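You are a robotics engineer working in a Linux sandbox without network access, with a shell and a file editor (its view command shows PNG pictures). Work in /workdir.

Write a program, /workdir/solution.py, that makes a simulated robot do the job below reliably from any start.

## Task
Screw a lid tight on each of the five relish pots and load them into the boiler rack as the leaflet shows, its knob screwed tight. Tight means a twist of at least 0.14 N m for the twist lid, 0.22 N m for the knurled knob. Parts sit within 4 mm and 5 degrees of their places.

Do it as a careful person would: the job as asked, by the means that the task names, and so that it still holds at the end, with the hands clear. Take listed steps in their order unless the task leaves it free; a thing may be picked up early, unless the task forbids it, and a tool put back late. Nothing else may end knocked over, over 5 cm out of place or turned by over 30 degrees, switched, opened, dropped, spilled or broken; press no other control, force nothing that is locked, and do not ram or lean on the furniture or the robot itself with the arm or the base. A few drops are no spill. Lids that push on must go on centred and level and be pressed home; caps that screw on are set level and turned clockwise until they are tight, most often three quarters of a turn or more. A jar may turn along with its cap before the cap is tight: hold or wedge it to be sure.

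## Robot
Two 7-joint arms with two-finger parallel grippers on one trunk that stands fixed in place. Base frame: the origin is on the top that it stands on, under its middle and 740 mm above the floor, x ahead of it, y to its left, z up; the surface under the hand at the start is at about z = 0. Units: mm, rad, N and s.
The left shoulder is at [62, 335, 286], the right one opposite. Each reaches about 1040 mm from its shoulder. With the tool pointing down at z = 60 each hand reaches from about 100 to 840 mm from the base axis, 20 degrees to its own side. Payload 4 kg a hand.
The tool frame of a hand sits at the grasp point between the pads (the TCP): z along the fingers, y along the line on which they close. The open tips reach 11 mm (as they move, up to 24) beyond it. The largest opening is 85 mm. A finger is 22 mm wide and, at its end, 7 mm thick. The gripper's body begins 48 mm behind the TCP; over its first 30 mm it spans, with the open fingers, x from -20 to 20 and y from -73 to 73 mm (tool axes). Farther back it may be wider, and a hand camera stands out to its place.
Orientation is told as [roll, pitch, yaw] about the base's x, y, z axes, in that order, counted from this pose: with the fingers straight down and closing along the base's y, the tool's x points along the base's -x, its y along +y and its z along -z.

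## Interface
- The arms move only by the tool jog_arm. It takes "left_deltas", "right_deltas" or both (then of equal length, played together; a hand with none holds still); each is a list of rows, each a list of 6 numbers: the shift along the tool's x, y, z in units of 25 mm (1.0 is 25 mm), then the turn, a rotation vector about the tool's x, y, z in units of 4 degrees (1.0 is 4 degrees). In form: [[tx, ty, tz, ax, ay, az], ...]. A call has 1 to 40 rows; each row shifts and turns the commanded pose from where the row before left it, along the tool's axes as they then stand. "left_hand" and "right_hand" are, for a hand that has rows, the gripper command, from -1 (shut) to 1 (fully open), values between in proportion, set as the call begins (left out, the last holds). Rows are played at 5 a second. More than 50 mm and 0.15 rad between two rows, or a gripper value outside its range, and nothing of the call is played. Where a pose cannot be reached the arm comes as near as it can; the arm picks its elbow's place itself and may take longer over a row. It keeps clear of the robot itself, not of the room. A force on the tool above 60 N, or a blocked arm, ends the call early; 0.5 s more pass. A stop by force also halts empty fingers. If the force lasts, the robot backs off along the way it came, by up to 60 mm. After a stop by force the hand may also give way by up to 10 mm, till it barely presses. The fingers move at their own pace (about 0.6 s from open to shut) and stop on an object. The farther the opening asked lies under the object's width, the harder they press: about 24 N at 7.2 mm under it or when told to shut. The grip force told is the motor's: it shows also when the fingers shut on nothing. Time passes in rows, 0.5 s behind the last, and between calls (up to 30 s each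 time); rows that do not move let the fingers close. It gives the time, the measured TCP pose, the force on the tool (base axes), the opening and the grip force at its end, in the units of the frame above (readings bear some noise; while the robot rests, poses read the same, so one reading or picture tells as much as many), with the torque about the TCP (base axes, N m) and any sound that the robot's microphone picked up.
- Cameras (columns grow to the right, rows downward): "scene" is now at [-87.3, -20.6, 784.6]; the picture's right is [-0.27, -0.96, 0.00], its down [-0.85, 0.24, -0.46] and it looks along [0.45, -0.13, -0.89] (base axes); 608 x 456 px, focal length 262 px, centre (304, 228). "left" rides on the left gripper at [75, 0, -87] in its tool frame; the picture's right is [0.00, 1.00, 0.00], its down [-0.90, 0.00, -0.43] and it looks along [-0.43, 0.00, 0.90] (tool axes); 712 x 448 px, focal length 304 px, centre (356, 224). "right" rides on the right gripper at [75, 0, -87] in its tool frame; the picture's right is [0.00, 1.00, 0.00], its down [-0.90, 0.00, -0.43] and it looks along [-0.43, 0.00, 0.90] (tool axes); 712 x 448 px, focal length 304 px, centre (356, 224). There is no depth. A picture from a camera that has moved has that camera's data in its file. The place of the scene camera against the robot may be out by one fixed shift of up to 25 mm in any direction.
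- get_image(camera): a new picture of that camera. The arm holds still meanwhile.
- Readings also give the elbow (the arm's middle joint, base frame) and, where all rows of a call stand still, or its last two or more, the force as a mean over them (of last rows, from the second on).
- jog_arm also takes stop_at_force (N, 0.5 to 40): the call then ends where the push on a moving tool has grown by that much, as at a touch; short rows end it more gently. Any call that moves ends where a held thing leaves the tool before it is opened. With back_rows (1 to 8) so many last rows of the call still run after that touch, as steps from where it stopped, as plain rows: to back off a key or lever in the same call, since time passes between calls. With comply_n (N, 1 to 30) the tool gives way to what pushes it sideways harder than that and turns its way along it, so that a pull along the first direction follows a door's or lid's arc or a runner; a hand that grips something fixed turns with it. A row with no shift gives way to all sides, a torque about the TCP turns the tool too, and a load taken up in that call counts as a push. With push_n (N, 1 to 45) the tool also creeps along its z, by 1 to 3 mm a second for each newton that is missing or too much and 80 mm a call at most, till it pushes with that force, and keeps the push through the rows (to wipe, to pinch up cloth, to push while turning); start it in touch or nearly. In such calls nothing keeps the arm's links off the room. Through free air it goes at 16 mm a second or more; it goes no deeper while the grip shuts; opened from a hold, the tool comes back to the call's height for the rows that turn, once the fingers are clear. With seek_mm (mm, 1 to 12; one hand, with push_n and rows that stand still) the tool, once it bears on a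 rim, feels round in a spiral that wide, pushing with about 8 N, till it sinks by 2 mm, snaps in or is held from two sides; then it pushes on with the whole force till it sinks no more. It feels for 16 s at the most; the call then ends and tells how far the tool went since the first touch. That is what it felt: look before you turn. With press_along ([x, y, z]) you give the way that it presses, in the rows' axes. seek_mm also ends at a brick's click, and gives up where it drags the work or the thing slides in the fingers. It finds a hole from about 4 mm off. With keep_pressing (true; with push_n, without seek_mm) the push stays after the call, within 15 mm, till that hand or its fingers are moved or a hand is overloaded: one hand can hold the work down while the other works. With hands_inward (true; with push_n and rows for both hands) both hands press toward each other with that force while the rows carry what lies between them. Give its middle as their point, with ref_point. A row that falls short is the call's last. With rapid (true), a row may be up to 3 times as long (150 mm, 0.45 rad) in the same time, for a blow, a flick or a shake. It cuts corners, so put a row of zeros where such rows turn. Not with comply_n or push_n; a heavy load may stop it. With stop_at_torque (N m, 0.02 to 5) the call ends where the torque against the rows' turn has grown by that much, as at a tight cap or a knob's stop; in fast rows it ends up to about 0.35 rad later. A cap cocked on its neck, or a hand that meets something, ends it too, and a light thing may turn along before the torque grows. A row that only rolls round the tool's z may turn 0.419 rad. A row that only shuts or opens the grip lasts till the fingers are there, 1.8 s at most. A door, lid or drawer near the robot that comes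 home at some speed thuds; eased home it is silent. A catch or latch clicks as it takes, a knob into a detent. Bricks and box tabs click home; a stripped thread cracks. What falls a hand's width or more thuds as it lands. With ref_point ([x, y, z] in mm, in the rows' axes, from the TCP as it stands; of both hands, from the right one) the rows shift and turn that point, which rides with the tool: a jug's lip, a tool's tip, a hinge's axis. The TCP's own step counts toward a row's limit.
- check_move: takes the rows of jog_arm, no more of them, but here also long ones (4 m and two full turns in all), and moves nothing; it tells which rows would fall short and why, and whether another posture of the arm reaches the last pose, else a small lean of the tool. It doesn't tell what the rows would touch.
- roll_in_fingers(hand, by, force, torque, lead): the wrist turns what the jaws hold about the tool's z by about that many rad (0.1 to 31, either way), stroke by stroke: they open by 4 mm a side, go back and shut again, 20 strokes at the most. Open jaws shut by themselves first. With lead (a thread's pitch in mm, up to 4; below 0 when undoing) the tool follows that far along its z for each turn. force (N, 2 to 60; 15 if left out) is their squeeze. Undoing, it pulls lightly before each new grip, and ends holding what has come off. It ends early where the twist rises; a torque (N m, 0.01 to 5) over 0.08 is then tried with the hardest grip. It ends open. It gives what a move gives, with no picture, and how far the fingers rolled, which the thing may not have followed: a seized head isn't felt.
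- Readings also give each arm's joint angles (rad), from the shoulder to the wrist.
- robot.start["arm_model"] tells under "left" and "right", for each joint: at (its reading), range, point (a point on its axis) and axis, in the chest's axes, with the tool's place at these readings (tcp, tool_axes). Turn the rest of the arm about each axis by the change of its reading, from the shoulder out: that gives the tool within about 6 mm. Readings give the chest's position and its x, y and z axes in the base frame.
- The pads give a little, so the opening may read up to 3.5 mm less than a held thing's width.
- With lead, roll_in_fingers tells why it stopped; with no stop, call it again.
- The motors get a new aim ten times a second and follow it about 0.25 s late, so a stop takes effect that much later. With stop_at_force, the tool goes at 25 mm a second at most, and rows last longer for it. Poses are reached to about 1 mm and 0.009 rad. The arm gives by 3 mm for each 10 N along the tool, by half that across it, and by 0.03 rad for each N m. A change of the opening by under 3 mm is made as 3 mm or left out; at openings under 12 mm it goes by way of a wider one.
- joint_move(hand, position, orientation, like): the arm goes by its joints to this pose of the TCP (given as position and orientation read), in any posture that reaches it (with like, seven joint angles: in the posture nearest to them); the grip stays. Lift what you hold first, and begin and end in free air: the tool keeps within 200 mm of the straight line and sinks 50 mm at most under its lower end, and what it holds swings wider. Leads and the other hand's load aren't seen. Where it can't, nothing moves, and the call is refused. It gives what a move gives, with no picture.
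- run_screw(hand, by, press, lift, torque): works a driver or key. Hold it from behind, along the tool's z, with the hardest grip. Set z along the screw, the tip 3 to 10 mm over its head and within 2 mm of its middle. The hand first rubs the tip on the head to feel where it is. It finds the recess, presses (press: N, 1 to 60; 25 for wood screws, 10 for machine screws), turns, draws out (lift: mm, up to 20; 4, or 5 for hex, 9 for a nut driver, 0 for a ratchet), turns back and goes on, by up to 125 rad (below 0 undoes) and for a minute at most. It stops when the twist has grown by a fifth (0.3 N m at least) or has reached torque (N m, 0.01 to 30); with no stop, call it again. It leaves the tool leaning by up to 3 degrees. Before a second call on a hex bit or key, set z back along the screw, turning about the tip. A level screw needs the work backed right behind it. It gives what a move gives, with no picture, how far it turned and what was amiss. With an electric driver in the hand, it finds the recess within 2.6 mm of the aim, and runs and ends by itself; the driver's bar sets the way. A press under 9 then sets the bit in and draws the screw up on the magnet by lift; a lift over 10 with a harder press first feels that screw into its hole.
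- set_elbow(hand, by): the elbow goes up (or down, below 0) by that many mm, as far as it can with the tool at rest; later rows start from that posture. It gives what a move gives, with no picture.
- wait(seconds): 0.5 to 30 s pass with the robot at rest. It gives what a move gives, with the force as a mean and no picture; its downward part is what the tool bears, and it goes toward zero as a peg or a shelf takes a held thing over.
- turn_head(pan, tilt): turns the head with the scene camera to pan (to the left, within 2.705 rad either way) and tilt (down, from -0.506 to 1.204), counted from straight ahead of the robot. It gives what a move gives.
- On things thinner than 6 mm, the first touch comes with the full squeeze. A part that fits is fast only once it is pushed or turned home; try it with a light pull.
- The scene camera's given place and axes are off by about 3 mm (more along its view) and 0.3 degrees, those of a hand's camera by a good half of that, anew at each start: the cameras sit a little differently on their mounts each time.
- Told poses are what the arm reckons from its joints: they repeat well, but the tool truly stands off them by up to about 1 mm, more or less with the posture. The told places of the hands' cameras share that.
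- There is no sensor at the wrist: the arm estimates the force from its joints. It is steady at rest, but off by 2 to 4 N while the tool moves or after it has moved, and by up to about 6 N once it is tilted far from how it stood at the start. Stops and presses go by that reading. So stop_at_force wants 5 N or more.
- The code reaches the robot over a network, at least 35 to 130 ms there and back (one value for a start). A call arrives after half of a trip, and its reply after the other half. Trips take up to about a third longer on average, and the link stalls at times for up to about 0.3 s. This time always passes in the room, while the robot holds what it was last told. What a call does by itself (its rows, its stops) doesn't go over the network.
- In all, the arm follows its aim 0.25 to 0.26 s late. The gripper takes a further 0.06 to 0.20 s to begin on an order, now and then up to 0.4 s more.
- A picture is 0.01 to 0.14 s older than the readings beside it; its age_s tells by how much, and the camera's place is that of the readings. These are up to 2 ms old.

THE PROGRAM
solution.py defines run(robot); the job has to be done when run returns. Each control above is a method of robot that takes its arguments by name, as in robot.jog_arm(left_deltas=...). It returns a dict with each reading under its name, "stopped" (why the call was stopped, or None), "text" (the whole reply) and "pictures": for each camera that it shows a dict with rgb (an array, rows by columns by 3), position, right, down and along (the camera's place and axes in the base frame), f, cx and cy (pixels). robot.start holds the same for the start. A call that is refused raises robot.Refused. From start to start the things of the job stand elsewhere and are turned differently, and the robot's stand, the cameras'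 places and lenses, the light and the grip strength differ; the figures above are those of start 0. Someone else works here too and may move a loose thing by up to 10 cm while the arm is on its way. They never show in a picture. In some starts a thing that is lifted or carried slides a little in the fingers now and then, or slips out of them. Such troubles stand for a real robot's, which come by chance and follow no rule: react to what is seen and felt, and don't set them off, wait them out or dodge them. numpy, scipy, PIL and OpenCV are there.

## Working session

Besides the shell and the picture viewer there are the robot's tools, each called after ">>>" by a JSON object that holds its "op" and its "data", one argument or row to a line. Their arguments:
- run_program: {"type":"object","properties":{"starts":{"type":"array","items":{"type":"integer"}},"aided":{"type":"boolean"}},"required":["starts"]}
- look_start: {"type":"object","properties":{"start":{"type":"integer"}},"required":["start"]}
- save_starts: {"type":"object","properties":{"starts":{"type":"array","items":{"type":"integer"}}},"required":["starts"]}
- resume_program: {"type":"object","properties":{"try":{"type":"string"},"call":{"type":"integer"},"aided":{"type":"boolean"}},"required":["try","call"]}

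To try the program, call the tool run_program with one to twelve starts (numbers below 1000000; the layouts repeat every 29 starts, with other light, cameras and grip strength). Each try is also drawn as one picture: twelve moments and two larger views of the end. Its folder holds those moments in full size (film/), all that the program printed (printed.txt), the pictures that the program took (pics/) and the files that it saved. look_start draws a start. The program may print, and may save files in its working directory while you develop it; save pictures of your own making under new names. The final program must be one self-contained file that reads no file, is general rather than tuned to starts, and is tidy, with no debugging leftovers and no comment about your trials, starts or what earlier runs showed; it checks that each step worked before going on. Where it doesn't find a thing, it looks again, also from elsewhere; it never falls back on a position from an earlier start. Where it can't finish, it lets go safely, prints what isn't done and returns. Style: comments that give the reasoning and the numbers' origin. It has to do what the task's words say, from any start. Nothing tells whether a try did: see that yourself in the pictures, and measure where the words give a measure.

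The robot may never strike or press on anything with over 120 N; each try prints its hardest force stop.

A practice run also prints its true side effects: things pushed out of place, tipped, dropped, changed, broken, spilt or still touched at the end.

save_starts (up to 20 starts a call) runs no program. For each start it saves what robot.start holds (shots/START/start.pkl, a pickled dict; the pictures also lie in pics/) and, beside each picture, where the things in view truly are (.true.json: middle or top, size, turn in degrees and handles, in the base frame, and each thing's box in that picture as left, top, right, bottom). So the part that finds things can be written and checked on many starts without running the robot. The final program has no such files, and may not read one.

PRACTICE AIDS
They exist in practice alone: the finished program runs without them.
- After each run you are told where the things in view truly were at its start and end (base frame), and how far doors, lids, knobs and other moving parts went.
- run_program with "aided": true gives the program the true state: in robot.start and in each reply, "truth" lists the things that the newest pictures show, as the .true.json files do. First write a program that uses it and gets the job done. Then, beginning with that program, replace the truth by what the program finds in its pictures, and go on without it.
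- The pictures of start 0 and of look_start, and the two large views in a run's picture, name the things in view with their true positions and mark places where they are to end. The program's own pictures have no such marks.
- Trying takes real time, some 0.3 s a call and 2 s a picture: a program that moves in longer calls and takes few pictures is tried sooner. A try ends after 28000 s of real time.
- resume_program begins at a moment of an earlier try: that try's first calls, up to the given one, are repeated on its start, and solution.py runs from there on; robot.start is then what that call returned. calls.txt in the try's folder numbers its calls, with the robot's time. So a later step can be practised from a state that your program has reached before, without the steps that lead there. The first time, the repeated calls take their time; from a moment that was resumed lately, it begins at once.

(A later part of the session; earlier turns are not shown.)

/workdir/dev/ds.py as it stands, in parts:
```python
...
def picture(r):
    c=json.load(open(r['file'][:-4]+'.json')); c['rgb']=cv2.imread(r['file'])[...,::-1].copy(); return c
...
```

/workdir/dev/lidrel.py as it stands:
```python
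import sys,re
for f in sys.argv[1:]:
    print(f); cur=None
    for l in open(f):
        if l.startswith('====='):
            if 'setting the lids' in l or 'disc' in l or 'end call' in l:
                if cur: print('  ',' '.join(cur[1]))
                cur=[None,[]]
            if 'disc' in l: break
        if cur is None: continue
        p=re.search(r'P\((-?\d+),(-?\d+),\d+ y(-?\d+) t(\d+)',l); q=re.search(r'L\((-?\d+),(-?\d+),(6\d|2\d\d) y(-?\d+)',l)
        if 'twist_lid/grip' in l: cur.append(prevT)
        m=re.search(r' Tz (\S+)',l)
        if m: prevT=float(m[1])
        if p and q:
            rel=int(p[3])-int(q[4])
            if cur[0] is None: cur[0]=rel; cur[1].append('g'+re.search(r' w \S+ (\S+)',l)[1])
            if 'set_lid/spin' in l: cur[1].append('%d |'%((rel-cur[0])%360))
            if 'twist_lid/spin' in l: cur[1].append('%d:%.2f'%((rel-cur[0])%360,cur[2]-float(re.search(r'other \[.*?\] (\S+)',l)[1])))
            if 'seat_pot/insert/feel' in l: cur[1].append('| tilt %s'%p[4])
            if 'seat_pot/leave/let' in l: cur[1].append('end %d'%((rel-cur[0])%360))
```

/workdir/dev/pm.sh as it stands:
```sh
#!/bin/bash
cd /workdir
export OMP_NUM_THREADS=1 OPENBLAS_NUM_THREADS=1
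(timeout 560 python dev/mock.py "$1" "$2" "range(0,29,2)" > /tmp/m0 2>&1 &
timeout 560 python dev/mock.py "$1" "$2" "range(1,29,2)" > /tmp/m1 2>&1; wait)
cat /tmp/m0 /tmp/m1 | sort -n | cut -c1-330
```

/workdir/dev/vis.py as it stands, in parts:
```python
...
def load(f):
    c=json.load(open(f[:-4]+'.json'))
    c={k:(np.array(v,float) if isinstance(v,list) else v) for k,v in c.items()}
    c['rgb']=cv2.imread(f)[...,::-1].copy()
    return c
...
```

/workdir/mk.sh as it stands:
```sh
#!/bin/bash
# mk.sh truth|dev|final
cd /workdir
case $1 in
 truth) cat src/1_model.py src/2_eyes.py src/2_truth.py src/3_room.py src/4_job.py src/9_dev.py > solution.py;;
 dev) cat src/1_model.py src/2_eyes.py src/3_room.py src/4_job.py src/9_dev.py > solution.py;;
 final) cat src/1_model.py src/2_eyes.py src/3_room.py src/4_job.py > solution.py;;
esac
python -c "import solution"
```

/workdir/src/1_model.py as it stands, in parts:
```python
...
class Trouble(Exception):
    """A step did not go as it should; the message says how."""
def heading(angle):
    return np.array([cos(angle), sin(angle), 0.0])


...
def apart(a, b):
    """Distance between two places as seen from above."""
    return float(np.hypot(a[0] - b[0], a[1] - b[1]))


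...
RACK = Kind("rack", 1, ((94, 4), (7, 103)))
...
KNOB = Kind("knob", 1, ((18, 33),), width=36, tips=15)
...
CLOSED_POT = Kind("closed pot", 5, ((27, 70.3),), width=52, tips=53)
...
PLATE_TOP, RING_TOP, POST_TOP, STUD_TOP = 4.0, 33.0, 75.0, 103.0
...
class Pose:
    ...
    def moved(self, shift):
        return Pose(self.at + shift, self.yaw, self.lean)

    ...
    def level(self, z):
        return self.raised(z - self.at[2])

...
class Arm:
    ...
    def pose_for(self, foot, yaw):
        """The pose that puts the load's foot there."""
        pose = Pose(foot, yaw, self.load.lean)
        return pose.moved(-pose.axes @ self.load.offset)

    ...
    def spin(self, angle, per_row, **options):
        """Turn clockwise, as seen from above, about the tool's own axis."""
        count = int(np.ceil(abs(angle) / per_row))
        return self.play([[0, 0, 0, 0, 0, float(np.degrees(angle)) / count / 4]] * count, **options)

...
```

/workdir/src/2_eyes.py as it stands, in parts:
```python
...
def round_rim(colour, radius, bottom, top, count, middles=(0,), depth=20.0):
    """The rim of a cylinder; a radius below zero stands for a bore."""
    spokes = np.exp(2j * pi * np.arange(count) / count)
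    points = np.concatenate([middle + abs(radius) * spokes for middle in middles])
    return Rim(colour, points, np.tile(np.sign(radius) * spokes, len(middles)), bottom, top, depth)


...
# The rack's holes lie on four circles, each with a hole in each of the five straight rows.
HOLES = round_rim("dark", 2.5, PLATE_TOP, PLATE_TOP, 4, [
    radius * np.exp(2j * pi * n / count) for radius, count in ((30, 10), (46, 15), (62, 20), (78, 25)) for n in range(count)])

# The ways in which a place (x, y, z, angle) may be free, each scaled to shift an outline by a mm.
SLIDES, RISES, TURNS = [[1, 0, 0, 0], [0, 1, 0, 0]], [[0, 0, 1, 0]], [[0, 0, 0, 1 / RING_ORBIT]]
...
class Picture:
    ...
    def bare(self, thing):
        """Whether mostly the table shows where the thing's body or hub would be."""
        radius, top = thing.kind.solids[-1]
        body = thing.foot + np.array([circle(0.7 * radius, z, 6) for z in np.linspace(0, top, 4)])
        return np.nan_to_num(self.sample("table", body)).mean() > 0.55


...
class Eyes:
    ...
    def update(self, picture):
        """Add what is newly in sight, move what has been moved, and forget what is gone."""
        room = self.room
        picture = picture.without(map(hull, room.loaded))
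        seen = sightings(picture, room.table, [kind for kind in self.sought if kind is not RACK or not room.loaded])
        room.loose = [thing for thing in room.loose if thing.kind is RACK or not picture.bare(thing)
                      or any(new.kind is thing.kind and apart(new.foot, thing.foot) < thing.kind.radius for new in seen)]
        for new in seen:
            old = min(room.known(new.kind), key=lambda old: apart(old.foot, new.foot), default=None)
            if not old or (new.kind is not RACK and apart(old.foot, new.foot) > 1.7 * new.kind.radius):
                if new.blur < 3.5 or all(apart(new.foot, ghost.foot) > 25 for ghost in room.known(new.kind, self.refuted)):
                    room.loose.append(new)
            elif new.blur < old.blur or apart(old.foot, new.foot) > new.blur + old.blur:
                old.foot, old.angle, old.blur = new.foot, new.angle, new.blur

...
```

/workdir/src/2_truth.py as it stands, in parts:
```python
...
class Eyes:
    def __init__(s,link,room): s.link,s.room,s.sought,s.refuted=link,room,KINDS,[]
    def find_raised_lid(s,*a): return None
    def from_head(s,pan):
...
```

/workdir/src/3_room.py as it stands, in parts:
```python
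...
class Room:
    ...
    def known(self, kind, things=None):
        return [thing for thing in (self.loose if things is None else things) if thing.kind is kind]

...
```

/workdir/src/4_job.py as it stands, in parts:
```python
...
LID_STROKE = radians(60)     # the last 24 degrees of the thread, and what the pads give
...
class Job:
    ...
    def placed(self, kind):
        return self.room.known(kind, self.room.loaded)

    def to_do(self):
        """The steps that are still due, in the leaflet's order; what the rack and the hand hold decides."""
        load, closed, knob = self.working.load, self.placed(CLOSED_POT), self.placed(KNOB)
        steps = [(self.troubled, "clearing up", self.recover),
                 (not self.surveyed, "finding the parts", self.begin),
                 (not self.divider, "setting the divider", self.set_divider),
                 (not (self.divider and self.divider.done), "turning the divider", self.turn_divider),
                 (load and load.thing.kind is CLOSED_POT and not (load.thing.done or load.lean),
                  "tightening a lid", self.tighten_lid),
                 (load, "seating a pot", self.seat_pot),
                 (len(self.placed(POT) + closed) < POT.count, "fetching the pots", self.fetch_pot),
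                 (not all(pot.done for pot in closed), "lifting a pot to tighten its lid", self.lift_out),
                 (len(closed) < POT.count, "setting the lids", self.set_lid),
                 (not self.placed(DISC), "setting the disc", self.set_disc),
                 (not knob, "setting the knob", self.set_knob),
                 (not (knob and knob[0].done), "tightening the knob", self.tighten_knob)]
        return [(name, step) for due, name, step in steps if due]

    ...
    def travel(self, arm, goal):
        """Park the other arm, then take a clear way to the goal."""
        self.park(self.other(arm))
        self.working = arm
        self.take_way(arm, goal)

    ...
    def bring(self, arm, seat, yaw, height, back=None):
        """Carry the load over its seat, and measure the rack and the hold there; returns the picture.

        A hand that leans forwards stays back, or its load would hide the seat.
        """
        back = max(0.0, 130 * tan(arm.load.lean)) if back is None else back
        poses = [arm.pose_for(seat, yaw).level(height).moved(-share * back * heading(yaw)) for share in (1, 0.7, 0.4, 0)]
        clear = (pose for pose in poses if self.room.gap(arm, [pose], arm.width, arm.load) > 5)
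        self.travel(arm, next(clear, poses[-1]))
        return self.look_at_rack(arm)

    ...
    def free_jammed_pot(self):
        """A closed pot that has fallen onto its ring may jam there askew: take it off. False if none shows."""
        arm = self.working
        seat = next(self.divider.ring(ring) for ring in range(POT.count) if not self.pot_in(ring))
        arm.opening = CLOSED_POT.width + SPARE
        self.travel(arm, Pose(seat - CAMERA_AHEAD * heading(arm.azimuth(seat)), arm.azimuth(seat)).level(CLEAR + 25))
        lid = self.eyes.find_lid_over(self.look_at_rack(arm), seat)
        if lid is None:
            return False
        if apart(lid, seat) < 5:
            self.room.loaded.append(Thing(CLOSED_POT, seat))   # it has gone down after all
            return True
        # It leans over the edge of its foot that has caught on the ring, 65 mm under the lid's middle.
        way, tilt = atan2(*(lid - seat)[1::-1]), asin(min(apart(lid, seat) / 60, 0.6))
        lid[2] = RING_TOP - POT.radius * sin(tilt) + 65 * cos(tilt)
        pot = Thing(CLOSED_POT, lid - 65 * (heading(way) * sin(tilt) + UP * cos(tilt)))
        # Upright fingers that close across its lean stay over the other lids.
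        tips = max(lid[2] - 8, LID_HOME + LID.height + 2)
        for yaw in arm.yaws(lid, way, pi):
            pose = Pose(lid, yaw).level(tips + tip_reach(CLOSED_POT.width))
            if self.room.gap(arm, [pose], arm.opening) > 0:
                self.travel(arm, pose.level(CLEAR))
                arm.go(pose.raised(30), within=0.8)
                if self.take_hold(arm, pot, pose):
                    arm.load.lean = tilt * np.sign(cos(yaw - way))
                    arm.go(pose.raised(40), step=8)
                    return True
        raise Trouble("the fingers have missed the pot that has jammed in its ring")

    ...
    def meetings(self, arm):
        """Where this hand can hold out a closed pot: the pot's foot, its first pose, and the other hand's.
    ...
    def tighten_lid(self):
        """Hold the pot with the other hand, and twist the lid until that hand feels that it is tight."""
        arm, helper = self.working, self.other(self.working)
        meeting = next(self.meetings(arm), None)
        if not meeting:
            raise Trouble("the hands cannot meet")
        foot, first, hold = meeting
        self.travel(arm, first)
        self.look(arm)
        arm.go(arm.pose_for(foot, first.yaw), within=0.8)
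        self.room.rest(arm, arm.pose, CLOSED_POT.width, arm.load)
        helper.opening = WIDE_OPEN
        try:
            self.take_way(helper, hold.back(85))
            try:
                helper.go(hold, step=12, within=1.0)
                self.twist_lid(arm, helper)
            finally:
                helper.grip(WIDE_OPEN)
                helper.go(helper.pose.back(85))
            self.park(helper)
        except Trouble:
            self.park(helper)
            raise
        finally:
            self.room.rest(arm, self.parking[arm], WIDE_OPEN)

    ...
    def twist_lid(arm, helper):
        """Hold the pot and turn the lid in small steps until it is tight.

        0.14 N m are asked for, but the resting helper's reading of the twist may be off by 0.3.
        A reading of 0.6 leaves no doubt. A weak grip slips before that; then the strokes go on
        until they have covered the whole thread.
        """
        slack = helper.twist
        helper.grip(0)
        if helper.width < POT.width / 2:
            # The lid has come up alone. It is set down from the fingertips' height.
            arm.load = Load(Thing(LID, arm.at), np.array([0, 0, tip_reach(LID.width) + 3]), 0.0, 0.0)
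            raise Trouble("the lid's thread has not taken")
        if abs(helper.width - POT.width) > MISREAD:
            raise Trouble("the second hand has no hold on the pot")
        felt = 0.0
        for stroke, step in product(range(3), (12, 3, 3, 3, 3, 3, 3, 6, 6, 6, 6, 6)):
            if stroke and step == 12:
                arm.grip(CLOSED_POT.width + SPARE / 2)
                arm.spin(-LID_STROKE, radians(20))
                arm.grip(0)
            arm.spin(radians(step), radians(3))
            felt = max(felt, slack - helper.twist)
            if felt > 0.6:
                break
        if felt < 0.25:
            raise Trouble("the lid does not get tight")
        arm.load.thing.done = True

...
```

```bash
cd /workdir && python dev/lidrel.py runs/024_start*/log.txt runs/025_start27/log.txt 2>&1 | cut -c1-200 | head -50; grep -il crack runs/*/log.txt
```

```text
runs/024_start0/log.txt
   g23.2 163 | 174:0.11 177:0.02 179:0.09 179:0.08 179:0.41 | tilt 1 end 180
   g23.8 155 | 167:-0.03 170:0.06 173:0.33 176:0.19 179:0.14 180:0.27 180:0.54 | tilt 0 end 180 180:0.28 180:0.26 180:0.21 180:0.18 181:0.49 | tilt 0 end 180
   g23.4 159 | 170:0.01 173:-0.14 176:-0.18 179:-0.16 182:0.03 185:0.04 188:0.17 194:0.13 200:0.02 206:0.28 212:0.23 218:0.32 217:0.04 226:0.49 226:0.37 226:0.21 226:0.19 227:0.51 | tilt 0 end 226
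   g23.4 153 | 164:-0.02 167:-0.03 170:0.00 173:0.08 172:-0.15 173:0.14 173:0.33 173:0.35 173:0.03 172:-0.12 172:0.43 | tilt 1 end 173
   g23.6 159 | 170:0.36 173:0.13 176:0.24 179:0.24 180:0.77 | tilt 0 end 179
runs/024_start10/log.txt
   g33.4 162 | 173:-0.01 176:-0.04 179:-0.05 181:0.02 180:0.16 181:0.53 | tilt 1 end 181
   g32.6 160 | 171:0.21 174:0.26 177:0.24 180:0.17 180:0.43 | tilt 0 end 180
   g33.4 161 | 173:0.16 176:0.19 179:0.19 181:0.20 181:0.33 180:0.25 181:0.41 | tilt 1 end 181
   g33.9 159 | 170:0.10 173:0.14 176:0.07 179:0.08 181:0.60 | tilt 0 end 180
   g33.8 159 | 170:0.26 173:0.15 176:0.19 179:0.13 180:0.56 | tilt 1 end 180
runs/024_start11/log.txt
   g19.7 162 | 173:0.33 176:0.38 179:0.38 181:0.38 180:0.59 | tilt 0 end 180
   g19.5 164 | 175:0.23 178:0.22 181:0.23 180:0.59 181:0.22 181:0.19 181:0.21 180:0.13 180:0.46 | tilt 0 end 180
   g19.6 170 | 181:0.17 184:0.21 186:0.22 189:0.13 192:0.30 194:0.29 194:0.20 194:0.18 194:0.06 194:-0.16 194:0.23 194:0.27 194:-0.13 194:0.10 194:0.01 194:0.10 194:0.06 193:0.06 194:0.22 194:0.30 194
   g19.6 160 | 170:0.26 172:0.25 172:0.08 175:0.23 178:0.30 180:0.34 180:0.53 | tilt 0 end 180
   g19.1 158 | 170:0.14 173:0.22 176:0.21 179:0.35 179:0.64 | tilt 0 end 179
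runs/024_start16/log.txt
   g42.5 161 | 173:0.15 176:0.19 179:0.27 181:0.31 184:0.25 187:0.29 188:0.40 | tilt 0 end 188
   g41.3 158 | 170:-0.01 173:0.03 176:0.13 179:0.06 180:0.62 | tilt 1 end 180
   g43.1 157 | 168:0.23 171:0.19 174:0.05 177:0.08 180:0.11 180:0.72 | tilt 0 end 179
   g42.8 160 | 171:0.26 174:0.32 177:0.33 179:0.42 179:0.91 | tilt 0 end 179
   g42.3 163 | 173:0.22 176:0.10 179:0.14 180:0.69 | tilt 0 end 180
runs/024_start2/log.txt
   g36.8 158 | 169:0.17 172:0.21 176:0.21 178:0.23 180:0.76 | tilt 0 end 180
   g37.1 156 | 167:-0.02 170:0.13 173:0.39 176:0.25 179:0.07 180:0.53 | tilt 0 end 180
   g36.8 158 | 170:0.40 173:0.37 176:0.38 178:0.41 180:0.43 | tilt 2 end 181
   g36.8 153 | 166:0.09 168:0.12 171:0.15 174:0.18 177:0.18 180:0.28 183:0.31 186:0.63 | tilt 0 end 186
   g36.4 156 | 167:0.09 170:0.10 173:0.09 176:0.12 179:0.11 180:0.29 181:0.41 | tilt 1 end 180
runs/024_start27/log.txt
   g41.5 157 | 169:0.05 172:0.05 175:0.10 178:0.11 179:0.64 | tilt 0 end 179
   g41.7 157 | 170:0.00 173:0.10 176:0.21 179:0.22 181:0.51 | tilt 1 end 181
   g41.7 161 | 172:0.11 175:0.13 178:0.27 179:0.64 180:0.81 | tilt 1 end 179
   g41.6 153 |
Traceback (most recent call last):
  File "/workdir/dev/lidrel.py", line 17, in <module>
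    if cur[0] is None: cur[0]=rel; cur[1].append('g'+re.search(r' w \S+ (\S+)',l)[1])
                                                     ~~~~~~~~~~~~~~~~~~~~~~~~~~~~^^^
TypeError: 'NoneType' object is not subscriptable
```

```bash
cd /workdir && python - <<'E'
p='src/4_job.py'; s=open(p).read()
def rep(a,b):
    global s
    assert s.count(a)==1,(a,s.count(a))
    s=s.replace(a,b)
rep('''        load, closed, knob = self.working.load, self.placed(CLOSED_POT), self.placed(KNOB)
''','''        load, closed, knob = self.working.load, self.placed(CLOSED_POT), self.placed(KNOB)
        slack = load and load.thing.kind is CLOSED_POT and not load.thing.done
''')
rep('''                 (load and load.thing.kind is CLOSED_POT and not (load.thing.done or load.lean),
                  "tightening a lid", self.tighten_lid),
''','''                 (slack and not load.lean and any(self.meetings(self.working)), "tightening a lid", self.tighten_lid),
''')
rep('''        meeting = next(self.meetings(arm), None)
        if not meeting:
            raise Trouble("the hands cannot meet")
        foot, first, hold = meeting
''','''        foot, first, hold = next(self.meetings(arm))
''')
rep('''        for stroke, step in product(range(3), (12, 3, 3, 3, 3, 3, 3, 6, 6, 6, 6, 6)):
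            if stroke and step == 12:
''','''        for stroke, step in product(range(3), range(20)):
            if stroke and not step:
''')
rep('''            arm.spin(radians(step), radians(3))
''','''            # At the thread's end the twist grows by up to 0.2 N m a degree, so 3 degrees are a safe step.
            arm.spin(LID_STROKE / 20, radians(4))
''')
rep('''        poses = [arm.pose_for(seat, yaw).level(height).moved(-share * back * heading(yaw)) for share in (1, 0.7, 0.4, 0)]
''','''        over = arm.pose_for(seat, yaw).level(height)
        poses = [over.moved(-share * back * heading(yaw)) for share in (1, 0.7, 0.4, 0)]
''')
rep("self.travel(arm, next(clear, poses[-1]))","self.travel(arm, next(clear, over))")
open(p,'w').write(s)
p='src/2_eyes.py'; s=open(p).read()
rep('''HOLES = round_rim("dark", 2.5, PLATE_TOP, PLATE_TOP, 4, [
    radius * np.exp(2j * pi * n / count) for radius, count in ((30, 10), (46, 15), (62, 20), (78, 25)) for n in range(count)])
''','''HOLES = round_rim("dark", 2.5, PLATE_TOP, PLATE_TOP, 4, [
    radius * np.exp(2j * pi * n / count)
    for radius, count in ((30, 10), (46, 15), (62, 20), (78, 25)) for n in range(count)])
''')
rep('''        room.loose = [thing for thing in room.loose if thing.kind is RACK or not picture.bare(thing)
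                      or any(new.kind is thing.kind and apart(new.foot, thing.foot) < thing.kind.radius for new in seen)]
''','''        room.loose = [old for old in room.loose if old.kind is RACK or not picture.bare(old)
                      or any(apart(new.foot, old.foot) < old.kind.radius for new in room.known(old.kind, seen))]
''')
rep('''                if new.blur < 3.5 or all(apart(new.foot, ghost.foot) > 25 for ghost in room.known(new.kind, self.refuted)):
                    room.loose.append(new)
''','''                # A refuted thing counts again only when it shows from close by, within 350 mm.
                ghosts = room.known(new.kind, self.refuted) if new.blur > 3.5 else []
                if all(apart(new.foot, ghost.foot) > 25 for ghost in ghosts):
                    room.loose.append(new)
''')
open(p,'w').write(s)
p='src/2_truth.py'; s=open(p).read()
rep("find_raised_lid","find_lid_over")
open(p,'w').write(s)
E
awk 'length>120{print FILENAME": "FNR": "length}' src/[1-4]_[a-s]*.py; dev/pm.sh 0 "[0]" | cut -c1-150
```

```text
0 0 OK t1048 c573 p87 cpu29 divR potR potR potR potL potR lidL lidR lidR-20* lidL lidR-30* lidL lidR-30* lidL disL-20 knoR []
1 0 OK t913 c517 p78 cpu25 divR potL potL potL-20 potL potL lidL lidL lidL lidL lidL disL knoR []
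2 0 OK t970 c552 p84 cpu28 divR potL potL12 potR12 potL12 potL42* potL lidL lidL lidL lidL lidL disR50* disL knoL []
3 0 OK t929 c543 p84 cpu27 divR24 potR potR potR potR potR-20 lidR lidR lidR lidR12* lidR lidL12* lidL disL-10 knoL []
4 0 OK t959 c547 p84 cpu27 divR34* divR-20 potR potR potR potR potL lidR lidR lidR12* lidR lidR lidR disR knoL []
5 0 OK t978 c540 p81 cpu28 divR-10 potL potL potR potR potR lidL lidR lidL-10* lidL lidR lidL disL knoR []
6 0 OK t913 c534 p82 cpu27 divL-20 potL potL potL potL12 potL42* potL lidL lidL lidL lidL lidL disL42* disL knoL []
7 0 OK t1006 c555 p84 cpu28 divR potR potR potL potL-10 potR-20 lidR lidL lidL lidR-30* lidL lidR-10* lidR disL knoR []
8 0 OK t1000 c550 p84 cpu28 divR potL-20 potL potL potL potL-10 lidL lidL lidR lidR-30* lidL lidR-10* lidL disL knoL []
9 0 OK t929 c518 p78 cpu27 divL-10 potL potL potL potL potL lidL lidR lidR lidR lidL disL24 knoL []
10 0 OK t975 c574 p90 cpu35 divR42* divR12 potR potR potR-10 potL-10 potL lidR lidR lidR lidR12* lidR lidR12* lidR disR knoR12* knoR []
11 0 OK t943 c524 p78 cpu27 divR-10 potR potR potR potL potR-10 lidR lidL lidL lidR lidR disL knoR []
12 0 OK t931 c521 p78 cpu25 divR potR potR potL potL-20 potL lidL lidL lidL lidR lidR disL knoR []
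13 0 OK t949 c528 p78 cpu26 divR-10 potL potL-10 potL-10 potR24 potL-20 lidR lidR lidR lidL lidR disL knoR []
14 0 OK t934 c531 p81 cpu27 divR potR potL potL potL12 potL12 lidL lidL lidL lidL lidR disR34* disR knoR []
14 14
15 0 OK t936 c534 p81 cpu29 divR potR potR potL potR potL lidL lidL lidL lidL-20* lidL lidL disL knoL []
15 15
16 0 OK t994 c564 p87 cpu28 divR34 potR potR potR potR-20 potL lidL lidL12* lidR lidL lidR lidR24* lidR disR knoL34* knoL []
17 0 OK t920 c519 p78 cpu26 divR potL potL-10 potL potL potL-10 lidL lidL lidL lidL lidR disL knoL []
18 0 OK t968 c539 p81 cpu28 divR potR potR potR potL potL-10 lidR lidL lidL lidR lidL disL knoR-30* knoL []
19 0 OK t972 c537 p81 cpu28 divR potR potR potL potL-10 potL-20 lidL lidL lidR lidR lidR-30* lidL disL-20 knoR []
20 0 OK t929 c534 p81 cpu26 divR potR potL potL12 potL potR12 lidR lidR lidL lidL lidL disL50* disL knoL []
21 0 OK t984 c563 p87 cpu28 divR34* divR potR potR potR potL potL-10 lidR lidR lidR lidR12* lidR lidL24* lidR disR knoR []
22 0 OK t942 c523 p78 cpu26 divR potL potL potR-10 potL potL lidR lidR lidR lidR lidR disL knoL []
23 0 OK t957 c548 p84 cpu28 divR potR potL potL12 potL potL34* potL lidL lidL lidL lidL lidL disR34* disL knoL []
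24 0 OK t951 c545 p84 cpu28 divR34* divR-10 potR potR potR potL potL lidL lidL lidR lidR lidR12* lidR disR knoR []
25 0 OK t973 c549 p84 cpu29 divR42* divR-10 potR potR potR-10 potR potL lidL lidR lidR lidL lidR disL-20 knoL12* knoL []
26 0 OK t982 c541 p81 cpu26 divR potL potL-10 potR-10 potL potR-30* potL lidR lidR lidR lidR lidR disL knoL []
27 0 OK t965 c537 p81 cpu26 divR potL potL potL-10 potL potR-10 lidR lidL lidR lidR-30* lidL lidL disL knoL []
28 0 OK t952 c546 p84 cpu28 divR34* divR potR potR potR potR-10 potR lidR lidR lidR lidL12* lidR lidR disR-20 knoR []
```

```bash
cd /workdir && ./mk.sh dev
```

```text
(no output)
```

>>> {"op": "run_program", "data": {
  "starts": [117,119,120,121,122,123,124,125,128,129,130,131],
  "aided": true
}}

```text
start 117: the program ran to its end; ended at 1230 s after 696 calls; force stops 0; side effects: none; picture: runs/026_start117/film.png
truly, at the start (base frame, mm): boiler rack middle [360.0, 131.0, 52.0], turned 83.0 degrees; ring divider middle [324.0, -335.0, 26.0], turned -90.0 degrees; relish pot middle [340.0, 318.0, 34.0], turned 168.0 degrees; relish pot middle [444.0, 281.0, 34.0], turned -91.0 degrees; relish pot middle [223.0, 601.0, 34.0], turned -98.0 degrees; relish pot middle [446.0, 402.0, 34.0], turned 46.0 degrees; relish pot middle [149.0, 206.0, 34.0], turned 81.0 degrees; clamp disc middle [431.0, 548.0, 9.0], turned -165.0 degrees; twist lid middle [256.0, -192.0, 6.0], turned -165.0 degrees; twist lid middle [124.0, -204.0, 6.0], turned 109.0 degrees; twist lid middle [151.0, -89.0, 6.0], turned 141.0 degrees; twist lid middle [260.0, -80.0, 6.0], turned -126.0 degrees; twist lid middle [413.0, -71.0, 6.0], turned -90.0 degrees; knurled knob middle [160.0, 112.0, 17.0], turned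 -71.0 degrees; leaflet middle [633.0, 116.0, 133.0], turned -105.0 degrees
truly, at the end (base frame, mm): boiler rack middle [360.0, 131.0, 52.0], turned 83.0 degrees; ring divider middle [356.0, 128.0, 30.0], turned -62.0 degrees; relish pot middle [321.0, 169.0, 38.0], turned 148.0 degrees; relish pot middle [416.0, 122.0, 38.0], turned -151.0 degrees; relish pot middle [370.0, 76.0, 38.0], turned -15.0 degrees; relish pot middle [311.0, 104.0, 38.0], turned 177.0 degrees; clamp disc middle [360.0, 131.0, 84.0], turned 131.0 degrees; twist lid middle [370.0, 76.0, 69.0], turned 114.0 degrees; twist lid middle [416.0, 122.0, 69.0], turned -17.0 degrees; twist lid middle [311.0, 104.0, 69.0], turned 63.0 degrees; twist lid middle [321.0, 169.0, 69.0], turned 171.0 degrees; twist lid middle [386.0, 180.0, 69.0], turned -125.0 degrees; knurled knob middle [360.0, 131.0, 110.0], turned 9.0 degrees
The rack is loaded.

start 119: the program ran to its end; ended at 1187 s after 636 calls; force stops 0; side effects: none; picture: runs/026_start119/film.png
truly, at the start (base frame, mm): boiler rack middle [470.0, -50.0, 52.0], turned 0.0 degrees; ring divider middle [868.0, -165.0, 26.0], turned -119.0 degrees; relish pot middle [418.0, -291.0, 34.0], turned -52.0 degrees; relish pot middle [534.0, -199.0, 34.0], turned 166.0 degrees; relish pot middle [207.0, -224.0, 34.0], turned -8.0 degrees; relish pot middle [307.0, -134.0, 34.0], turned 93.0 degrees; relish pot middle [291.0, 21.0, 34.0], turned 10.0 degrees; clamp disc middle [131.0, 108.0, 9.0], turned 2.0 degrees; twist lid middle [628.0, -273.0, 6.0], turned 20.0 degrees; twist lid middle [611.0, -101.0, 6.0], turned -85.0 degrees; twist lid middle [629.0, 11.0, 6.0], turned 57.0 degrees; twist lid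 middle [744.0, 1.0, 6.0], turned -12.0 degrees; twist lid middle [787.0, 92.0, 6.0], turned -176.0 degrees; knurled knob middle [494.0, 102.0, 17.0], turned -170.0 degrees; leaflet middle [447.0, 266.0, 133.0], turned -1.0 degrees
truly, at the end (base frame, mm): boiler rack middle [470.0, -50.0, 52.0], turned 0.0 degrees; ring divider middle [467.0, -46.0, 30.0], turned -144.0 degrees; relish pot middle [470.0, -105.0, 38.0], turned 50.0 degrees; relish pot middle [503.0, -4.0, 38.0], turned -166.0 degrees; relish pot middle [522.0, -68.0, 38.0], turned -50.0 degrees; relish pot middle [437.0, -5.0, 38.0], turned -166.0 degrees; relish pot middle [417.0, -66.0, 38.0], turned -22.0 degrees; clamp disc middle [469.0, -50.0, 84.0], turned 31.0 degrees; twist lid middle [417.0, -66.0, 69.0], turned -59.0 degrees; twist lid middle [503.0, -4.0, 69.0], turned -157.0 degrees; twist lid middle [437.0, -5.0, 69.0], turned -18.0 degrees; twist lid middle [470.0, -105.0, 69.0], turned -121.0 degrees; twist lid middle [522.0, -68.0, 69.0], turned 86.0 degrees; knurled knob middle [470.0, -50.0, 110.0], turned -91.0 degrees; leaflet middle [447.0, 266.0, 133.0], turned -1.0 degrees
The rack is loaded.

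start 120: the program ran to its end; ended at 350 s after 241 calls; force stops 0; side effects: none; picture: runs/026_start120/film.png
truly, at the start (base frame, mm): boiler rack middle [493.0, -43.0, 52.0], turned -3.0 degrees; ring divider middle [885.0, -67.0, 26.0], turned 76.0 degrees; relish pot middle [331.0, -75.0, 34.0], turned -62.0 degrees; relish pot middle [195.0, -91.0, 34.0], turned -99.0 degrees; relish pot middle [341.0, 31.0, 34.0], turned 52.0 degrees; relish pot middle [335.0, -196.0, 34.0], turned 125.0 degrees; relish pot middle [97.0, -91.0, 34.0], turned 146.0 degrees; clamp disc middle [44.0, 136.0, 9.0], turned 85.0 degrees; twist lid middle [547.0, -288.0, 6.0], turned -51.0 degrees; twist lid middle [615.0, -192.0, 6.0], turned 113.0 degrees; twist lid middle [657.0, -88.0, 6.0], turned -161.0 degrees; twist lid middle [684.0, -279.0, 6.0], turned 103.0 degrees; twist lid middle [701.0, -4.0, 6.0], turned -178.0 degrees; knurled knob middle [682.0, 133.0, 17.0], turned 22.0 degrees; leaflet middle [413.0, 255.0, 133.0], turned 15.0 degrees
truly, at the end (base frame, mm): boiler rack middle [493.0, -43.0, 52.0], turned -3.0 degrees; ring divider middle [211.0, -287.0, 26.0], turned -28.0 degrees; relish pot middle [331.0, -75.0, 34.0], turned -62.0 degrees; relish pot middle [195.0, -91.0, 34.0], turned -99.0 degrees; relish pot middle [341.0, 31.0, 34.0], turned 52.0 degrees; relish pot middle [335.0, -196.0, 34.0], turned 125.0 degrees; relish pot middle [97.0, -91.0, 34.0], turned 146.0 degrees; clamp disc middle [44.0, 136.0, 9.0], turned 85.0 degrees; twist lid middle [547.0, -288.0, 6.0], turned -51.0 degrees; twist lid middle [615.0, -192.0, 6.0], turned 113.0 degrees; twist lid middle [657.0, -88.0, 6.0], turned -161.0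 degrees; twist lid middle [684.0, -279.0, 6.0], turned 103.0 degrees; twist lid middle [701.0, -4.0, 6.0], turned -178.0 degrees; knurled knob middle [682.0, 133.0, 17.0], turned 22.0 degrees; leaflet middle [413.0, 255.0, 133.0], turned 15.0 degrees
setting the divider: no clear way for the right arm
setting the divider: no clear way for the right arm
setting the divider: no clear way for the right arm
setting the divider: no clear way for the right arm
setting the divider: no clear way for the right arm
setting the divider: no clear way for the right arm
setting the divider: no clear way for the right arm
setting the divider: no clear way for the right arm
Not done: setting the divider, turning the divider, fetching the pots, setting the lids, setting the disc, setting the knob, tightening the knob

start 121: the program ran to its end; ended at 2852 s after 1600 calls; force stops 0; side effects: none; picture: runs/026_start121/film.png
truly, at the start (base frame, mm): boiler rack middle [262.0, -22.0, 52.0], turned -89.0 degrees; relish pot middle [14.0, 104.0, 34.0], turned -132.0 degrees; relish pot middle [159.0, 209.0, 34.0], turned -73.0 degrees; relish pot middle [245.0, 246.0, 34.0], turned -16.0 degrees; relish pot middle [104.0, 84.0, 34.0], turned -67.0 degrees; relish pot middle [271.0, 121.0, 34.0], turned 89.0 degrees; clamp disc middle [401.0, 356.0, 9.0], turned 27.0 degrees; twist lid middle [85.0, -148.0, 6.0], turned -74.0 degrees; twist lid middle [82.0, -57.0, 6.0], turned -175.0 degrees; twist lid middle [402.0, -64.0, 6.0], turned -82.0 degrees; twist lid middle [271.0, -183.0, 6.0], turned 127.0 degrees; twist lid middle [366.0, -209.0, 6.0], turned 168.0 degrees; knurled knob middle [308.0, -285.0, 17.0], turned 75.0 degrees; leaflet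 middle [559.0, -47.0, 133.0], turned -87.0 degrees
truly, at the end (base frame, mm): boiler rack middle [262.0, -22.0, 52.0], turned -89.0 degrees; ring divider middle [260.0, -28.0, 30.0], turned -16.0 degrees; relish pot middle [306.0, 13.0, 38.0], turned 169.0 degrees; relish pot middle [245.0, -75.0, 38.0], turned -51.0 degrees; relish pot middle [307.0, -53.0, 38.0], turned -134.0 degrees; relish pot middle [205.0, -23.0, 38.0], turned -82.0 degrees; relish pot middle [242.0, 31.0, 38.0], turned 158.0 degrees; clamp disc middle [401.0, 356.0, 9.0], turned 27.0 degrees; twist lid middle [234.0, -23.0, 78.0], turned 139.0 degrees; twist lid middle [245.0, -75.0, 69.0], turned 153.0 degrees; twist lid middle [242.0, 31.0, 69.0], turned 169.0 degrees; twist lid middle [205.0, -23.0, 69.0], turned 103.0 degrees; twist lid middle [307.0, -53.0, 69.0], turned 91.0 degrees; knurled knob middle [308.0, -285.0, 17.0], turned 75.0 degrees
setting the lids: the left arm stopped in row 19 (left hand): the held thing left the tool; the commanded pose is now the measured one
setting the lids: no lid is in sight
setting the lids: no lid is in sight
setting the lids: no lid is in sight
setting the lids: no lid is in sight
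setting the lids: no lid is in sight
setting the lids: no lid is in sight
setting the lids: no lid is in sight
Not done: setting the lids, setting the disc, setting the knob, tightening the knob

start 122: the program ran to its end; ended at 1060 s after 580 calls; force stops 0; side effects: none; picture: runs/026_start122/film.png
truly, at the start (base frame, mm): boiler rack middle [529.0, 246.0, 52.0], turned 2.0 degrees; ring divider middle [123.0, 184.0, 26.0], turned 178.0 degrees; relish pot middle [597.0, 70.0, 34.0], turned 75.0 degrees; relish pot middle [695.0, 274.0, 34.0], turned -6.0 degrees; relish pot middle [806.0, 313.0, 34.0], turned -173.0 degrees; relish pot middle [693.0, 125.0, 34.0], turned 158.0 degrees; relish pot middle [965.0, 306.0, 34.0], turned -68.0 degrees; clamp disc middle [947.0, 72.0, 9.0], turned 155.0 degrees; twist lid middle [332.0, 370.0, 6.0], turned -164.0 degrees; twist lid middle [359.0, 16.0, 6.0], turned 68.0 degrees; twist lid middle [350.0, 165.0, 6.0], turned -171.0 degrees; twist lid middle [452.0, 392.0, 6.0], turned -171.0 degrees; twist lid middle [478.0, 35.0, 6.0], turned 56.0 degrees; knurled knob middle [268.0, 122.0, 17.0], turned -163.0 degrees; leaflet middle [626.0, -161.0, 133.0], turned 176.0 degrees
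truly, at the end (base frame, mm): boiler rack middle [530.0, 246.0, 52.0], turned 2.0 degrees; ring divider middle [527.0, 250.0, 30.0], turned -143.0 degrees; relish pot middle [496.0, 290.0, 38.0], turned 60.0 degrees; relish pot middle [563.0, 291.0, 38.0], turned 66.0 degrees; relish pot middle [531.0, 189.0, 38.0], turned 123.0 degrees; relish pot middle [477.0, 226.0, 38.0], turned -144.0 degrees; clamp disc middle [530.0, 245.0, 84.0], turned 161.0 degrees; twist lid middle [531.0, 189.0, 69.0], turned 103.0 degrees; twist lid middle [583.0, 228.0, 69.0], turned 9.0 degrees; twist lid middle [496.0, 290.0, 69.0], turned 165.0 degrees; twist lid middle [563.0, 291.0, 69.0], turned 56.0 degrees; twist lid middle [477.0, 226.0, 69.0], turned 32.0 degrees; knurled knob middle [530.0, 246.0, 110.0], turned -34.0 degrees
The rack is loaded.

start 123: the program ran to its end; ended at 1168 s after 597 calls; force stops 0; side effects: none; picture: runs/026_start123/film.png
truly, at the start (base frame, mm): boiler rack middle [337.0, -141.0, 52.0], turned -84.0 degrees; ring divider middle [416.0, -551.0, 26.0], turned -165.0 degrees; relish pot middle [324.0, 163.0, 34.0], turned 148.0 degrees; relish pot middle [367.0, 43.0, 34.0], turned -8.0 degrees; relish pot middle [91.0, 231.0, 34.0], turned -115.0 degrees; relish pot middle [141.0, 23.0, 34.0], turned 9.0 degrees; relish pot middle [191.0, 136.0, 34.0], turned 142.0 degrees; clamp disc middle [358.0, 301.0, 9.0], turned 0.0 degrees; twist lid middle [258.0, -461.0, 6.0], turned -102.0 degrees; twist lid middle [191.0, -328.0, 6.0], turned -124.0 degrees; twist lid middle [273.0, -323.0, 6.0], turned -87.0 degrees; twist lid middle [101.0, -128.0, 6.0], turned 161.0 degrees; twist lid middle [358.0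, -332.0, 6.0], turned 161.0 degrees; knurled knob middle [492.0, -375.0, 17.0], turned 7.0 degrees; leaflet middle [605.0, -99.0, 133.0], turned -82.0 degrees
truly, at the end (base frame, mm): boiler rack middle [337.0, -141.0, 52.0], turned -84.0 degrees; ring divider middle [332.0, -141.0, 30.0], turned -85.0 degrees; relish pot middle [324.0, -194.0, 38.0], turned 94.0 degrees; relish pot middle [315.0, -89.0, 38.0], turned 71.0 degrees; relish pot middle [380.0, -102.0, 38.0], turned -36.0 degrees; relish pot middle [282.0, -145.0, 38.0], turned -17.0 degrees; relish pot middle [384.0, -170.0, 38.0], turned -177.0 degrees; clamp disc middle [337.0, -140.0, 84.0], turned -54.0 degrees; twist lid middle [380.0, -102.0, 69.0], turned -106.0 degrees; twist lid middle [384.0, -170.0, 69.0], turned -135.0 degrees; twist lid middle [282.0, -145.0, 69.0], turned 157.0 degrees; twist lid middle [324.0, -194.0, 69.0], turned 141.0 degrees; twist lid middle [315.0, -89.0, 69.0], turned 99.0 degrees; knurled knob middle [337.0, -141.0, 110.0], turned 147.0 degrees
The rack is loaded.

start 124: the program ran to its end; ended at 1155 s after 606 calls; force stops 0; side effects: none; picture: runs/026_start124/film.png
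truly, at the start (base frame, mm): boiler rack middle [204.0, 7.0, 52.0], turned -2.0 degrees; ring divider middle [440.0, -408.0, 26.0], turned 120.0 degrees; relish pot middle [396.0, 246.0, 34.0], turned -94.0 degrees; relish pot middle [297.0, 236.0, 34.0], turned -32.0 degrees; relish pot middle [279.0, 335.0, 34.0], turned 173.0 degrees; relish pot middle [416.0, 121.0, 34.0], turned -123.0 degrees; relish pot middle [140.0, 208.0, 34.0], turned -31.0 degrees; clamp disc middle [443.0, 407.0, 9.0], turned -114.0 degrees; twist lid middle [406.0, -2.0, 6.0], turned 143.0 degrees; twist lid middle [152.0, -298.0, 6.0], turned -95.0 degrees; twist lid middle [243.0, -430.0, 6.0], turned -175.0 degrees; twist lid middle [313.0, -204.0, 6.0], turned 8.0 degrees; twist lid middle [124.0, -174.0, 6.0], turned -148.0 degrees; knurled knob middle [247.0, -266.0, 17.0], turned 4.0 degrees; leaflet middle [633.0, 16.0, 133.0], turned -92.0 degrees
truly, at the end (base frame, mm): boiler rack middle [204.0, 7.0, 52.0], turned -2.0 degrees; ring divider middle [200.0, 11.0, 30.0], turned -144.0 degrees; relish pot middle [257.0, -11.0, 38.0], turned -86.0 degrees; relish pot middle [204.0, -49.0, 38.0], turned -60.0 degrees; relish pot middle [237.0, 51.0, 38.0], turned 55.0 degrees; relish pot middle [150.0, -12.0, 38.0], turned 115.0 degrees; relish pot middle [170.0, 51.0, 38.0], turned -18.0 degrees; clamp disc middle [204.0, 7.0, 84.0], turned 169.0 degrees; twist lid middle [150.0, -12.0, 69.0], turned 28.0 degrees; twist lid middle [257.0, -11.0, 69.0], turned -119.0 degrees; twist lid middle [237.0, 51.0, 69.0], turned 178.0 degrees; twist lid middle [204.0, -49.0, 69.0], turned 13.0 degrees; twist lid middle [170.0, 51.0, 69.0], turned 136.0 degrees; knurled knob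 middle [204.0, 7.0, 110.0], turned 110.0 degrees
The rack is loaded.

start 125: the program ran to its end; ended at 1105 s after 594 calls; force stops 0; side effects: none; picture: runs/026_start125/film.png
truly, at the start (base frame, mm): boiler rack middle [336.0, 80.0, 52.0], turned 92.0 degrees; ring divider middle [-114.0, 168.0, 26.0], turned 24.0 degrees; relish pot middle [636.0, 242.0, 34.0], turned -68.0 degrees; relish pot middle [687.0, 109.0, 34.0], turned 26.0 degrees; relish pot middle [529.0, 170.0, 34.0], turned -31.0 degrees; relish pot middle [587.0, -9.0, 34.0], turned 3.0 degrees; relish pot middle [406.0, -81.0, 34.0], turned -121.0 degrees; clamp disc middle [802.0, -43.0, 9.0], turned -72.0 degrees; twist lid middle [273.0, 236.0, 6.0], turned 155.0 degrees; twist lid middle [112.0, -182.0, 6.0], turned -16.0 degrees; twist lid middle [141.0, 242.0, 6.0], turned -74.0 degrees; twist lid middle [155.0, 159.0, 6.0], turned 111.0 degrees; twist lid middle [307.0, -81.0, 6.0], turned -85.0 degrees; knurled knob middle [204.0, -74.0, 17.0], turned 106.0 degrees; leaflet middle [431.0, -254.0, 133.0], turned -180.0 degrees
truly, at the end (base frame, mm): boiler rack middle [336.0, 80.0, 52.0], turned 92.0 degrees; ring divider middle [342.0, 79.0, 30.0], turned 92.0 degrees; relish pot middle [357.0, 27.0, 38.0], turned -107.0 degrees; relish pot middle [391.0, 81.0, 38.0], turned 70.0 degrees; relish pot middle [289.0, 110.0, 38.0], turned -20.0 degrees; relish pot middle [293.0, 45.0, 38.0], turned 68.0 degrees; relish pot middle [350.0, 133.0, 38.0], turned -167.0 degrees; clamp disc middle [335.0, 79.0, 84.0], turned -88.0 degrees; twist lid middle [289.0, 110.0, 69.0], turned 69.0 degrees; twist lid middle [391.0, 81.0, 69.0], turned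 84.0 degrees; twist lid middle [357.0, 27.0, 69.0], turned -125.0 degrees; twist lid middle [293.0, 45.0, 69.0], turned -38.0 degrees; twist lid middle [350.0, 133.0, 69.0], turned -139.0 degrees; knurled knob middle [336.0, 80.0, 110.0], turned -125.0 degrees; leaflet middle [431.0, -254.0, 133.0], turned -180.0 degrees
The rack is loaded.

start 128: the program ran to its end; ended at 1119 s after 572 calls; force stops 0; side effects: none; picture: runs/026_start128/film.png
truly, at the start (base frame, mm): boiler rack middle [220.0, -128.0, 52.0], turned 159.0 degrees; ring divider middle [386.0, -547.0, 26.0], turned 154.0 degrees; relish pot middle [310.0, 61.0, 34.0], turned -117.0 degrees; relish pot middle [398.0, 164.0, 34.0], turned 116.0 degrees; relish pot middle [163.0, 60.0, 34.0], turned -170.0 degrees; relish pot middle [290.0, 179.0, 34.0], turned -78.0 degrees; relish pot middle [172.0, 202.0, 34.0], turned 131.0 degrees; clamp disc middle [359.0, 367.0, 9.0], turned 134.0 degrees; twist lid middle [35.0, -166.0, 6.0], turned 65.0 degrees; twist lid middle [239.0, -308.0, 6.0], turned 32.0 degrees; twist lid middle [457.0, -388.0, 6.0], turned 174.0 degrees; twist lid middle [450.0, -270.0, 6.0], turned 147.0 degrees; twist lid middle [394.0, -44.0, 6.0], turned -167.0 degrees; knurled knob middle [450.0, -191.0, 17.0], turned -41.0 degrees; leaflet middle [615.0, -59.0, 133.0], turned -86.0 degrees
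truly, at the end (base frame, mm): boiler rack middle [220.0, -128.0, 52.0], turned 159.0 degrees; ring divider middle [216.0, -126.0, 30.0], turned -127.0 degrees; relish pot middle [278.0, -130.0, 38.0], turned -165.0 degrees; relish pot middle [239.0, -75.0, 38.0], turned 47.0 degrees; relish pot middle [175.0, -96.0, 38.0], turned -90.0 degrees; relish pot middle [175.0, -162.0, 38.0], turned -179.0 degrees; relish pot middle [237.0, -182.0, 38.0], turned 130.0 degrees; clamp disc middle [220.0, -128.0, 84.0], turned 57.0 degrees; twist lid middle [237.0, -182.0, 69.0], turned 52.0 degrees; twist lid middle [175.0, -162.0, 69.0], turned -41.0 degrees; twist lid middle [239.0, -75.0, 69.0], turned 167.0 degrees; twist lid middle [278.0, -130.0, 69.0], turned 125.0 degrees; twist lid middle [175.0, -96.0, 69.0], turned 115.0 degrees; knurled knob middle [220.0, -128.0, 110.0], turned 133.0 degrees
The rack is loaded.

start 129: the program ran to its end; ended at 1237 s after 738 calls; force stops 0; side effects: none; picture: runs/026_start129/film.png
truly, at the start (base frame, mm): boiler rack middle [327.0, 17.0, 52.0], turned -95.0 degrees; ring divider middle [274.0, -433.0, 26.0], turned -43.0 degrees; relish pot middle [169.0, 443.0, 34.0], turned -49.0 degrees; relish pot middle [292.0, 260.0, 34.0], turned 44.0 degrees; relish pot middle [58.0, 208.0, 34.0], turned -25.0 degrees; relish pot middle [184.0, 178.0, 34.0], turned 75.0 degrees; relish pot middle [422.0, 207.0, 34.0], turned 44.0 degrees; clamp disc middle [310.0, 445.0, 9.0], turned 88.0 degrees; twist lid middle [302.0, -135.0, 6.0], turned -70.0 degrees; twist lid middle [111.0, 37.0, 6.0], turned -179.0 degrees; twist lid middle [307.0, -261.0, 6.0], turned -17.0 degrees; twist lid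 middle [76.0, -95.0, 6.0], turned 36.0 degrees; twist lid middle [403.0, -173.0, 6.0], turned -72.0 degrees; knurled knob middle [426.0, -259.0, 17.0], turned -17.0 degrees; leaflet middle [612.0, -57.0, 133.0], turned -88.0 degrees
truly, at the end (base frame, mm): boiler rack middle [327.0, 17.0, 52.0], turned -96.0 degrees; ring divider middle [331.0, 14.0, 30.0], turned 48.0 degrees; relish pot middle [375.0, 47.0, 38.0], turned -54.0 degrees; relish pot middle [304.0, -32.0, 38.0], turned -6.0 degrees; relish pot middle [370.0, -19.0, 38.0], turned -149.0 degrees; relish pot middle [272.0, 25.0, 38.0], turned 150.0 degrees; relish pot middle [316.0, 74.0, 38.0], turned -19.0 degrees; clamp disc middle [327.0, 17.0, 84.0], turned 14.0 degrees; twist lid middle [316.0, 74.0, 69.0], turned -111.0 degrees; twist lid middle [304.0, -32.0, 69.0], turned 143.0 degrees; twist lid middle [375.0, 47.0, 69.0], turned -92.0 degrees; twist lid middle [370.0, -19.0, 69.0], turned -121.0 degrees; twist lid middle [272.0, 25.0, 69.0], turned -83.0 degrees; knurled knob middle [327.0, 17.0, 110.0], turned 123.0 degrees
The rack is loaded.

start 130: the program ran to its end; ended at 1111 s after 590 calls; force stops 0; side effects: none; picture: runs/026_start130/film.png
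truly, at the start (base frame, mm): boiler rack middle [430.0, 50.0, 52.0], turned 180.0 degrees; ring divider middle [-4.0, 150.0, 26.0], turned 176.0 degrees; relish pot middle [637.0, -39.0, 34.0], turned -122.0 degrees; relish pot middle [766.0, 307.0, 34.0], turned 161.0 degrees; relish pot middle [754.0, 136.0, 34.0], turned -172.0 degrees; relish pot middle [470.0, -97.0, 34.0], turned 74.0 degrees; relish pot middle [453.0, 251.0, 34.0], turned 115.0 degrees; clamp disc middle [870.0, -49.0, 9.0], turned 179.0 degrees; twist lid middle [342.0, 196.0, 6.0], turned -172.0 degrees; twist lid middle [187.0, 106.0, 6.0], turned 178.0 degrees; twist lid middle [209.0, 250.0, 6.0], turned 101.0 degrees; twist lid middle [265.0, 72.0, 6.0], turned 164.0 degrees; twist lid middle [245.0, -21.0, 6.0], turned 96.0 degrees; knurled knob middle [395.0, -101.0, 17.0], turned -46.0 degrees; leaflet middle [452.0, -273.0, 133.0], turned 175.0 degrees
truly, at the end (base frame, mm): boiler rack middle [430.0, 50.0, 52.0], turned 180.0 degrees; ring divider middle [437.0, 52.0, 30.0], turned 107.0 degrees; relish pot middle [433.0, 105.0, 38.0], turned -139.0 degrees; relish pot middle [398.0, 6.0, 38.0], turned 56.0 degrees; relish pot middle [380.0, 68.0, 38.0], turned -143.0 degrees; relish pot middle [464.0, 5.0, 38.0], turned 176.0 degrees; relish pot middle [484.0, 67.0, 38.0], turned 156.0 degrees; clamp disc middle [431.0, 51.0, 84.0], turned -154.0 degrees; twist lid middle [484.0, 67.0, 69.0], turned 143.0 degrees; twist lid middle [380.0, 68.0, 69.0], turned 152.0 degrees; twist lid middle [398.0, 6.0, 69.0], turned -1.0 degrees; twist lid middle [464.0, 5.0, 69.0], turned 72.0 degrees; twist lid middle [433.0, 105.0, 69.0], turned 102.0 degrees; knurled knob middle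 [430.0, 50.0, 110.0], turned 62.0 degrees; leaflet middle [452.0, -273.0, 133.0], turned 175.0 degrees
seating a pot: the left arm stopped in row 5 (left hand): the held thing left the tool; the commanded pose is now the measured one
The rack is loaded.

start 131: the program ran to its end; ended at 1180 s after 651 calls; force stops 0; side effects: none; picture: runs/026_start131/film.png
truly, at the start (base frame, mm): boiler rack middle [300.0, 80.0, 52.0], turned -90.0 degrees; ring divider middle [365.0, -324.0, 26.0], turned 136.0 degrees; relish pot middle [420.0, 340.0, 34.0], turned -54.0 degrees; relish pot middle [109.0, 90.0, 34.0], turned 136.0 degrees; relish pot middle [452.0, 224.0, 34.0], turned -89.0 degrees; relish pot middle [149.0, 216.0, 34.0], turned 89.0 degrees; clamp disc middle [482.0, 549.0, 9.0], turned 54.0 degrees; twist lid middle [91.0, -25.0, 6.0], turned -96.0 degrees; twist lid middle [137.0, -203.0, 6.0], turned 155.0 degrees; twist lid middle [282.0, -76.0, 6.0], turned -157.0 degrees; twist lid middle [365.0, -102.0, 6.0], turned -90.0 degrees; twist lid middle [448.0, 71.0, 6.0], turned -12.0 degrees; knurled knob middle [454.0, -80.0, 17.0], turned 156.0 degrees; leaflet middle [620.0, 144.0, 133.0], turned -97.0 degrees
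truly, at the end (base frame, mm): boiler rack middle [300.0, 79.0, 52.0], turned -90.0 degrees; ring divider middle [299.0, 84.0, 30.0], turned -163.0 degrees; relish pot middle [345.0, 46.0, 38.0], turned -82.0 degrees; relish pot middle [283.0, 131.0, 38.0], turned 175.0 degrees; relish pot middle [347.0, 110.0, 38.0], turned 58.0 degrees; relish pot middle [283.0, 26.0, 38.0], turned -169.0 degrees; relish pot middle [245.0, 79.0, 38.0], turned 169.0 degrees; clamp disc middle [300.0, 79.0, 84.0], turned -22.0 degrees; twist lid middle [345.0, 46.0, 69.0], turned 179.0 degrees; twist lid middle [347.0, 110.0, 69.0], turned 48.0 degrees; twist lid middle [245.0, 79.0, 69.0], turned 101.0 degrees; twist lid middle [283.0, 26.0, 69.0], turned -139.0 degrees; twist lid middle [283.0, 131.0, 69.0], turned -128.0 degrees; knurled knob middle [300.0, 79.0, 110.0], turned -118.0 degrees
setting the divider: the right arm stopped in row 8 (right hand): the held thing left the tool; the commanded pose is now the measured one
The rack is loaded.
```

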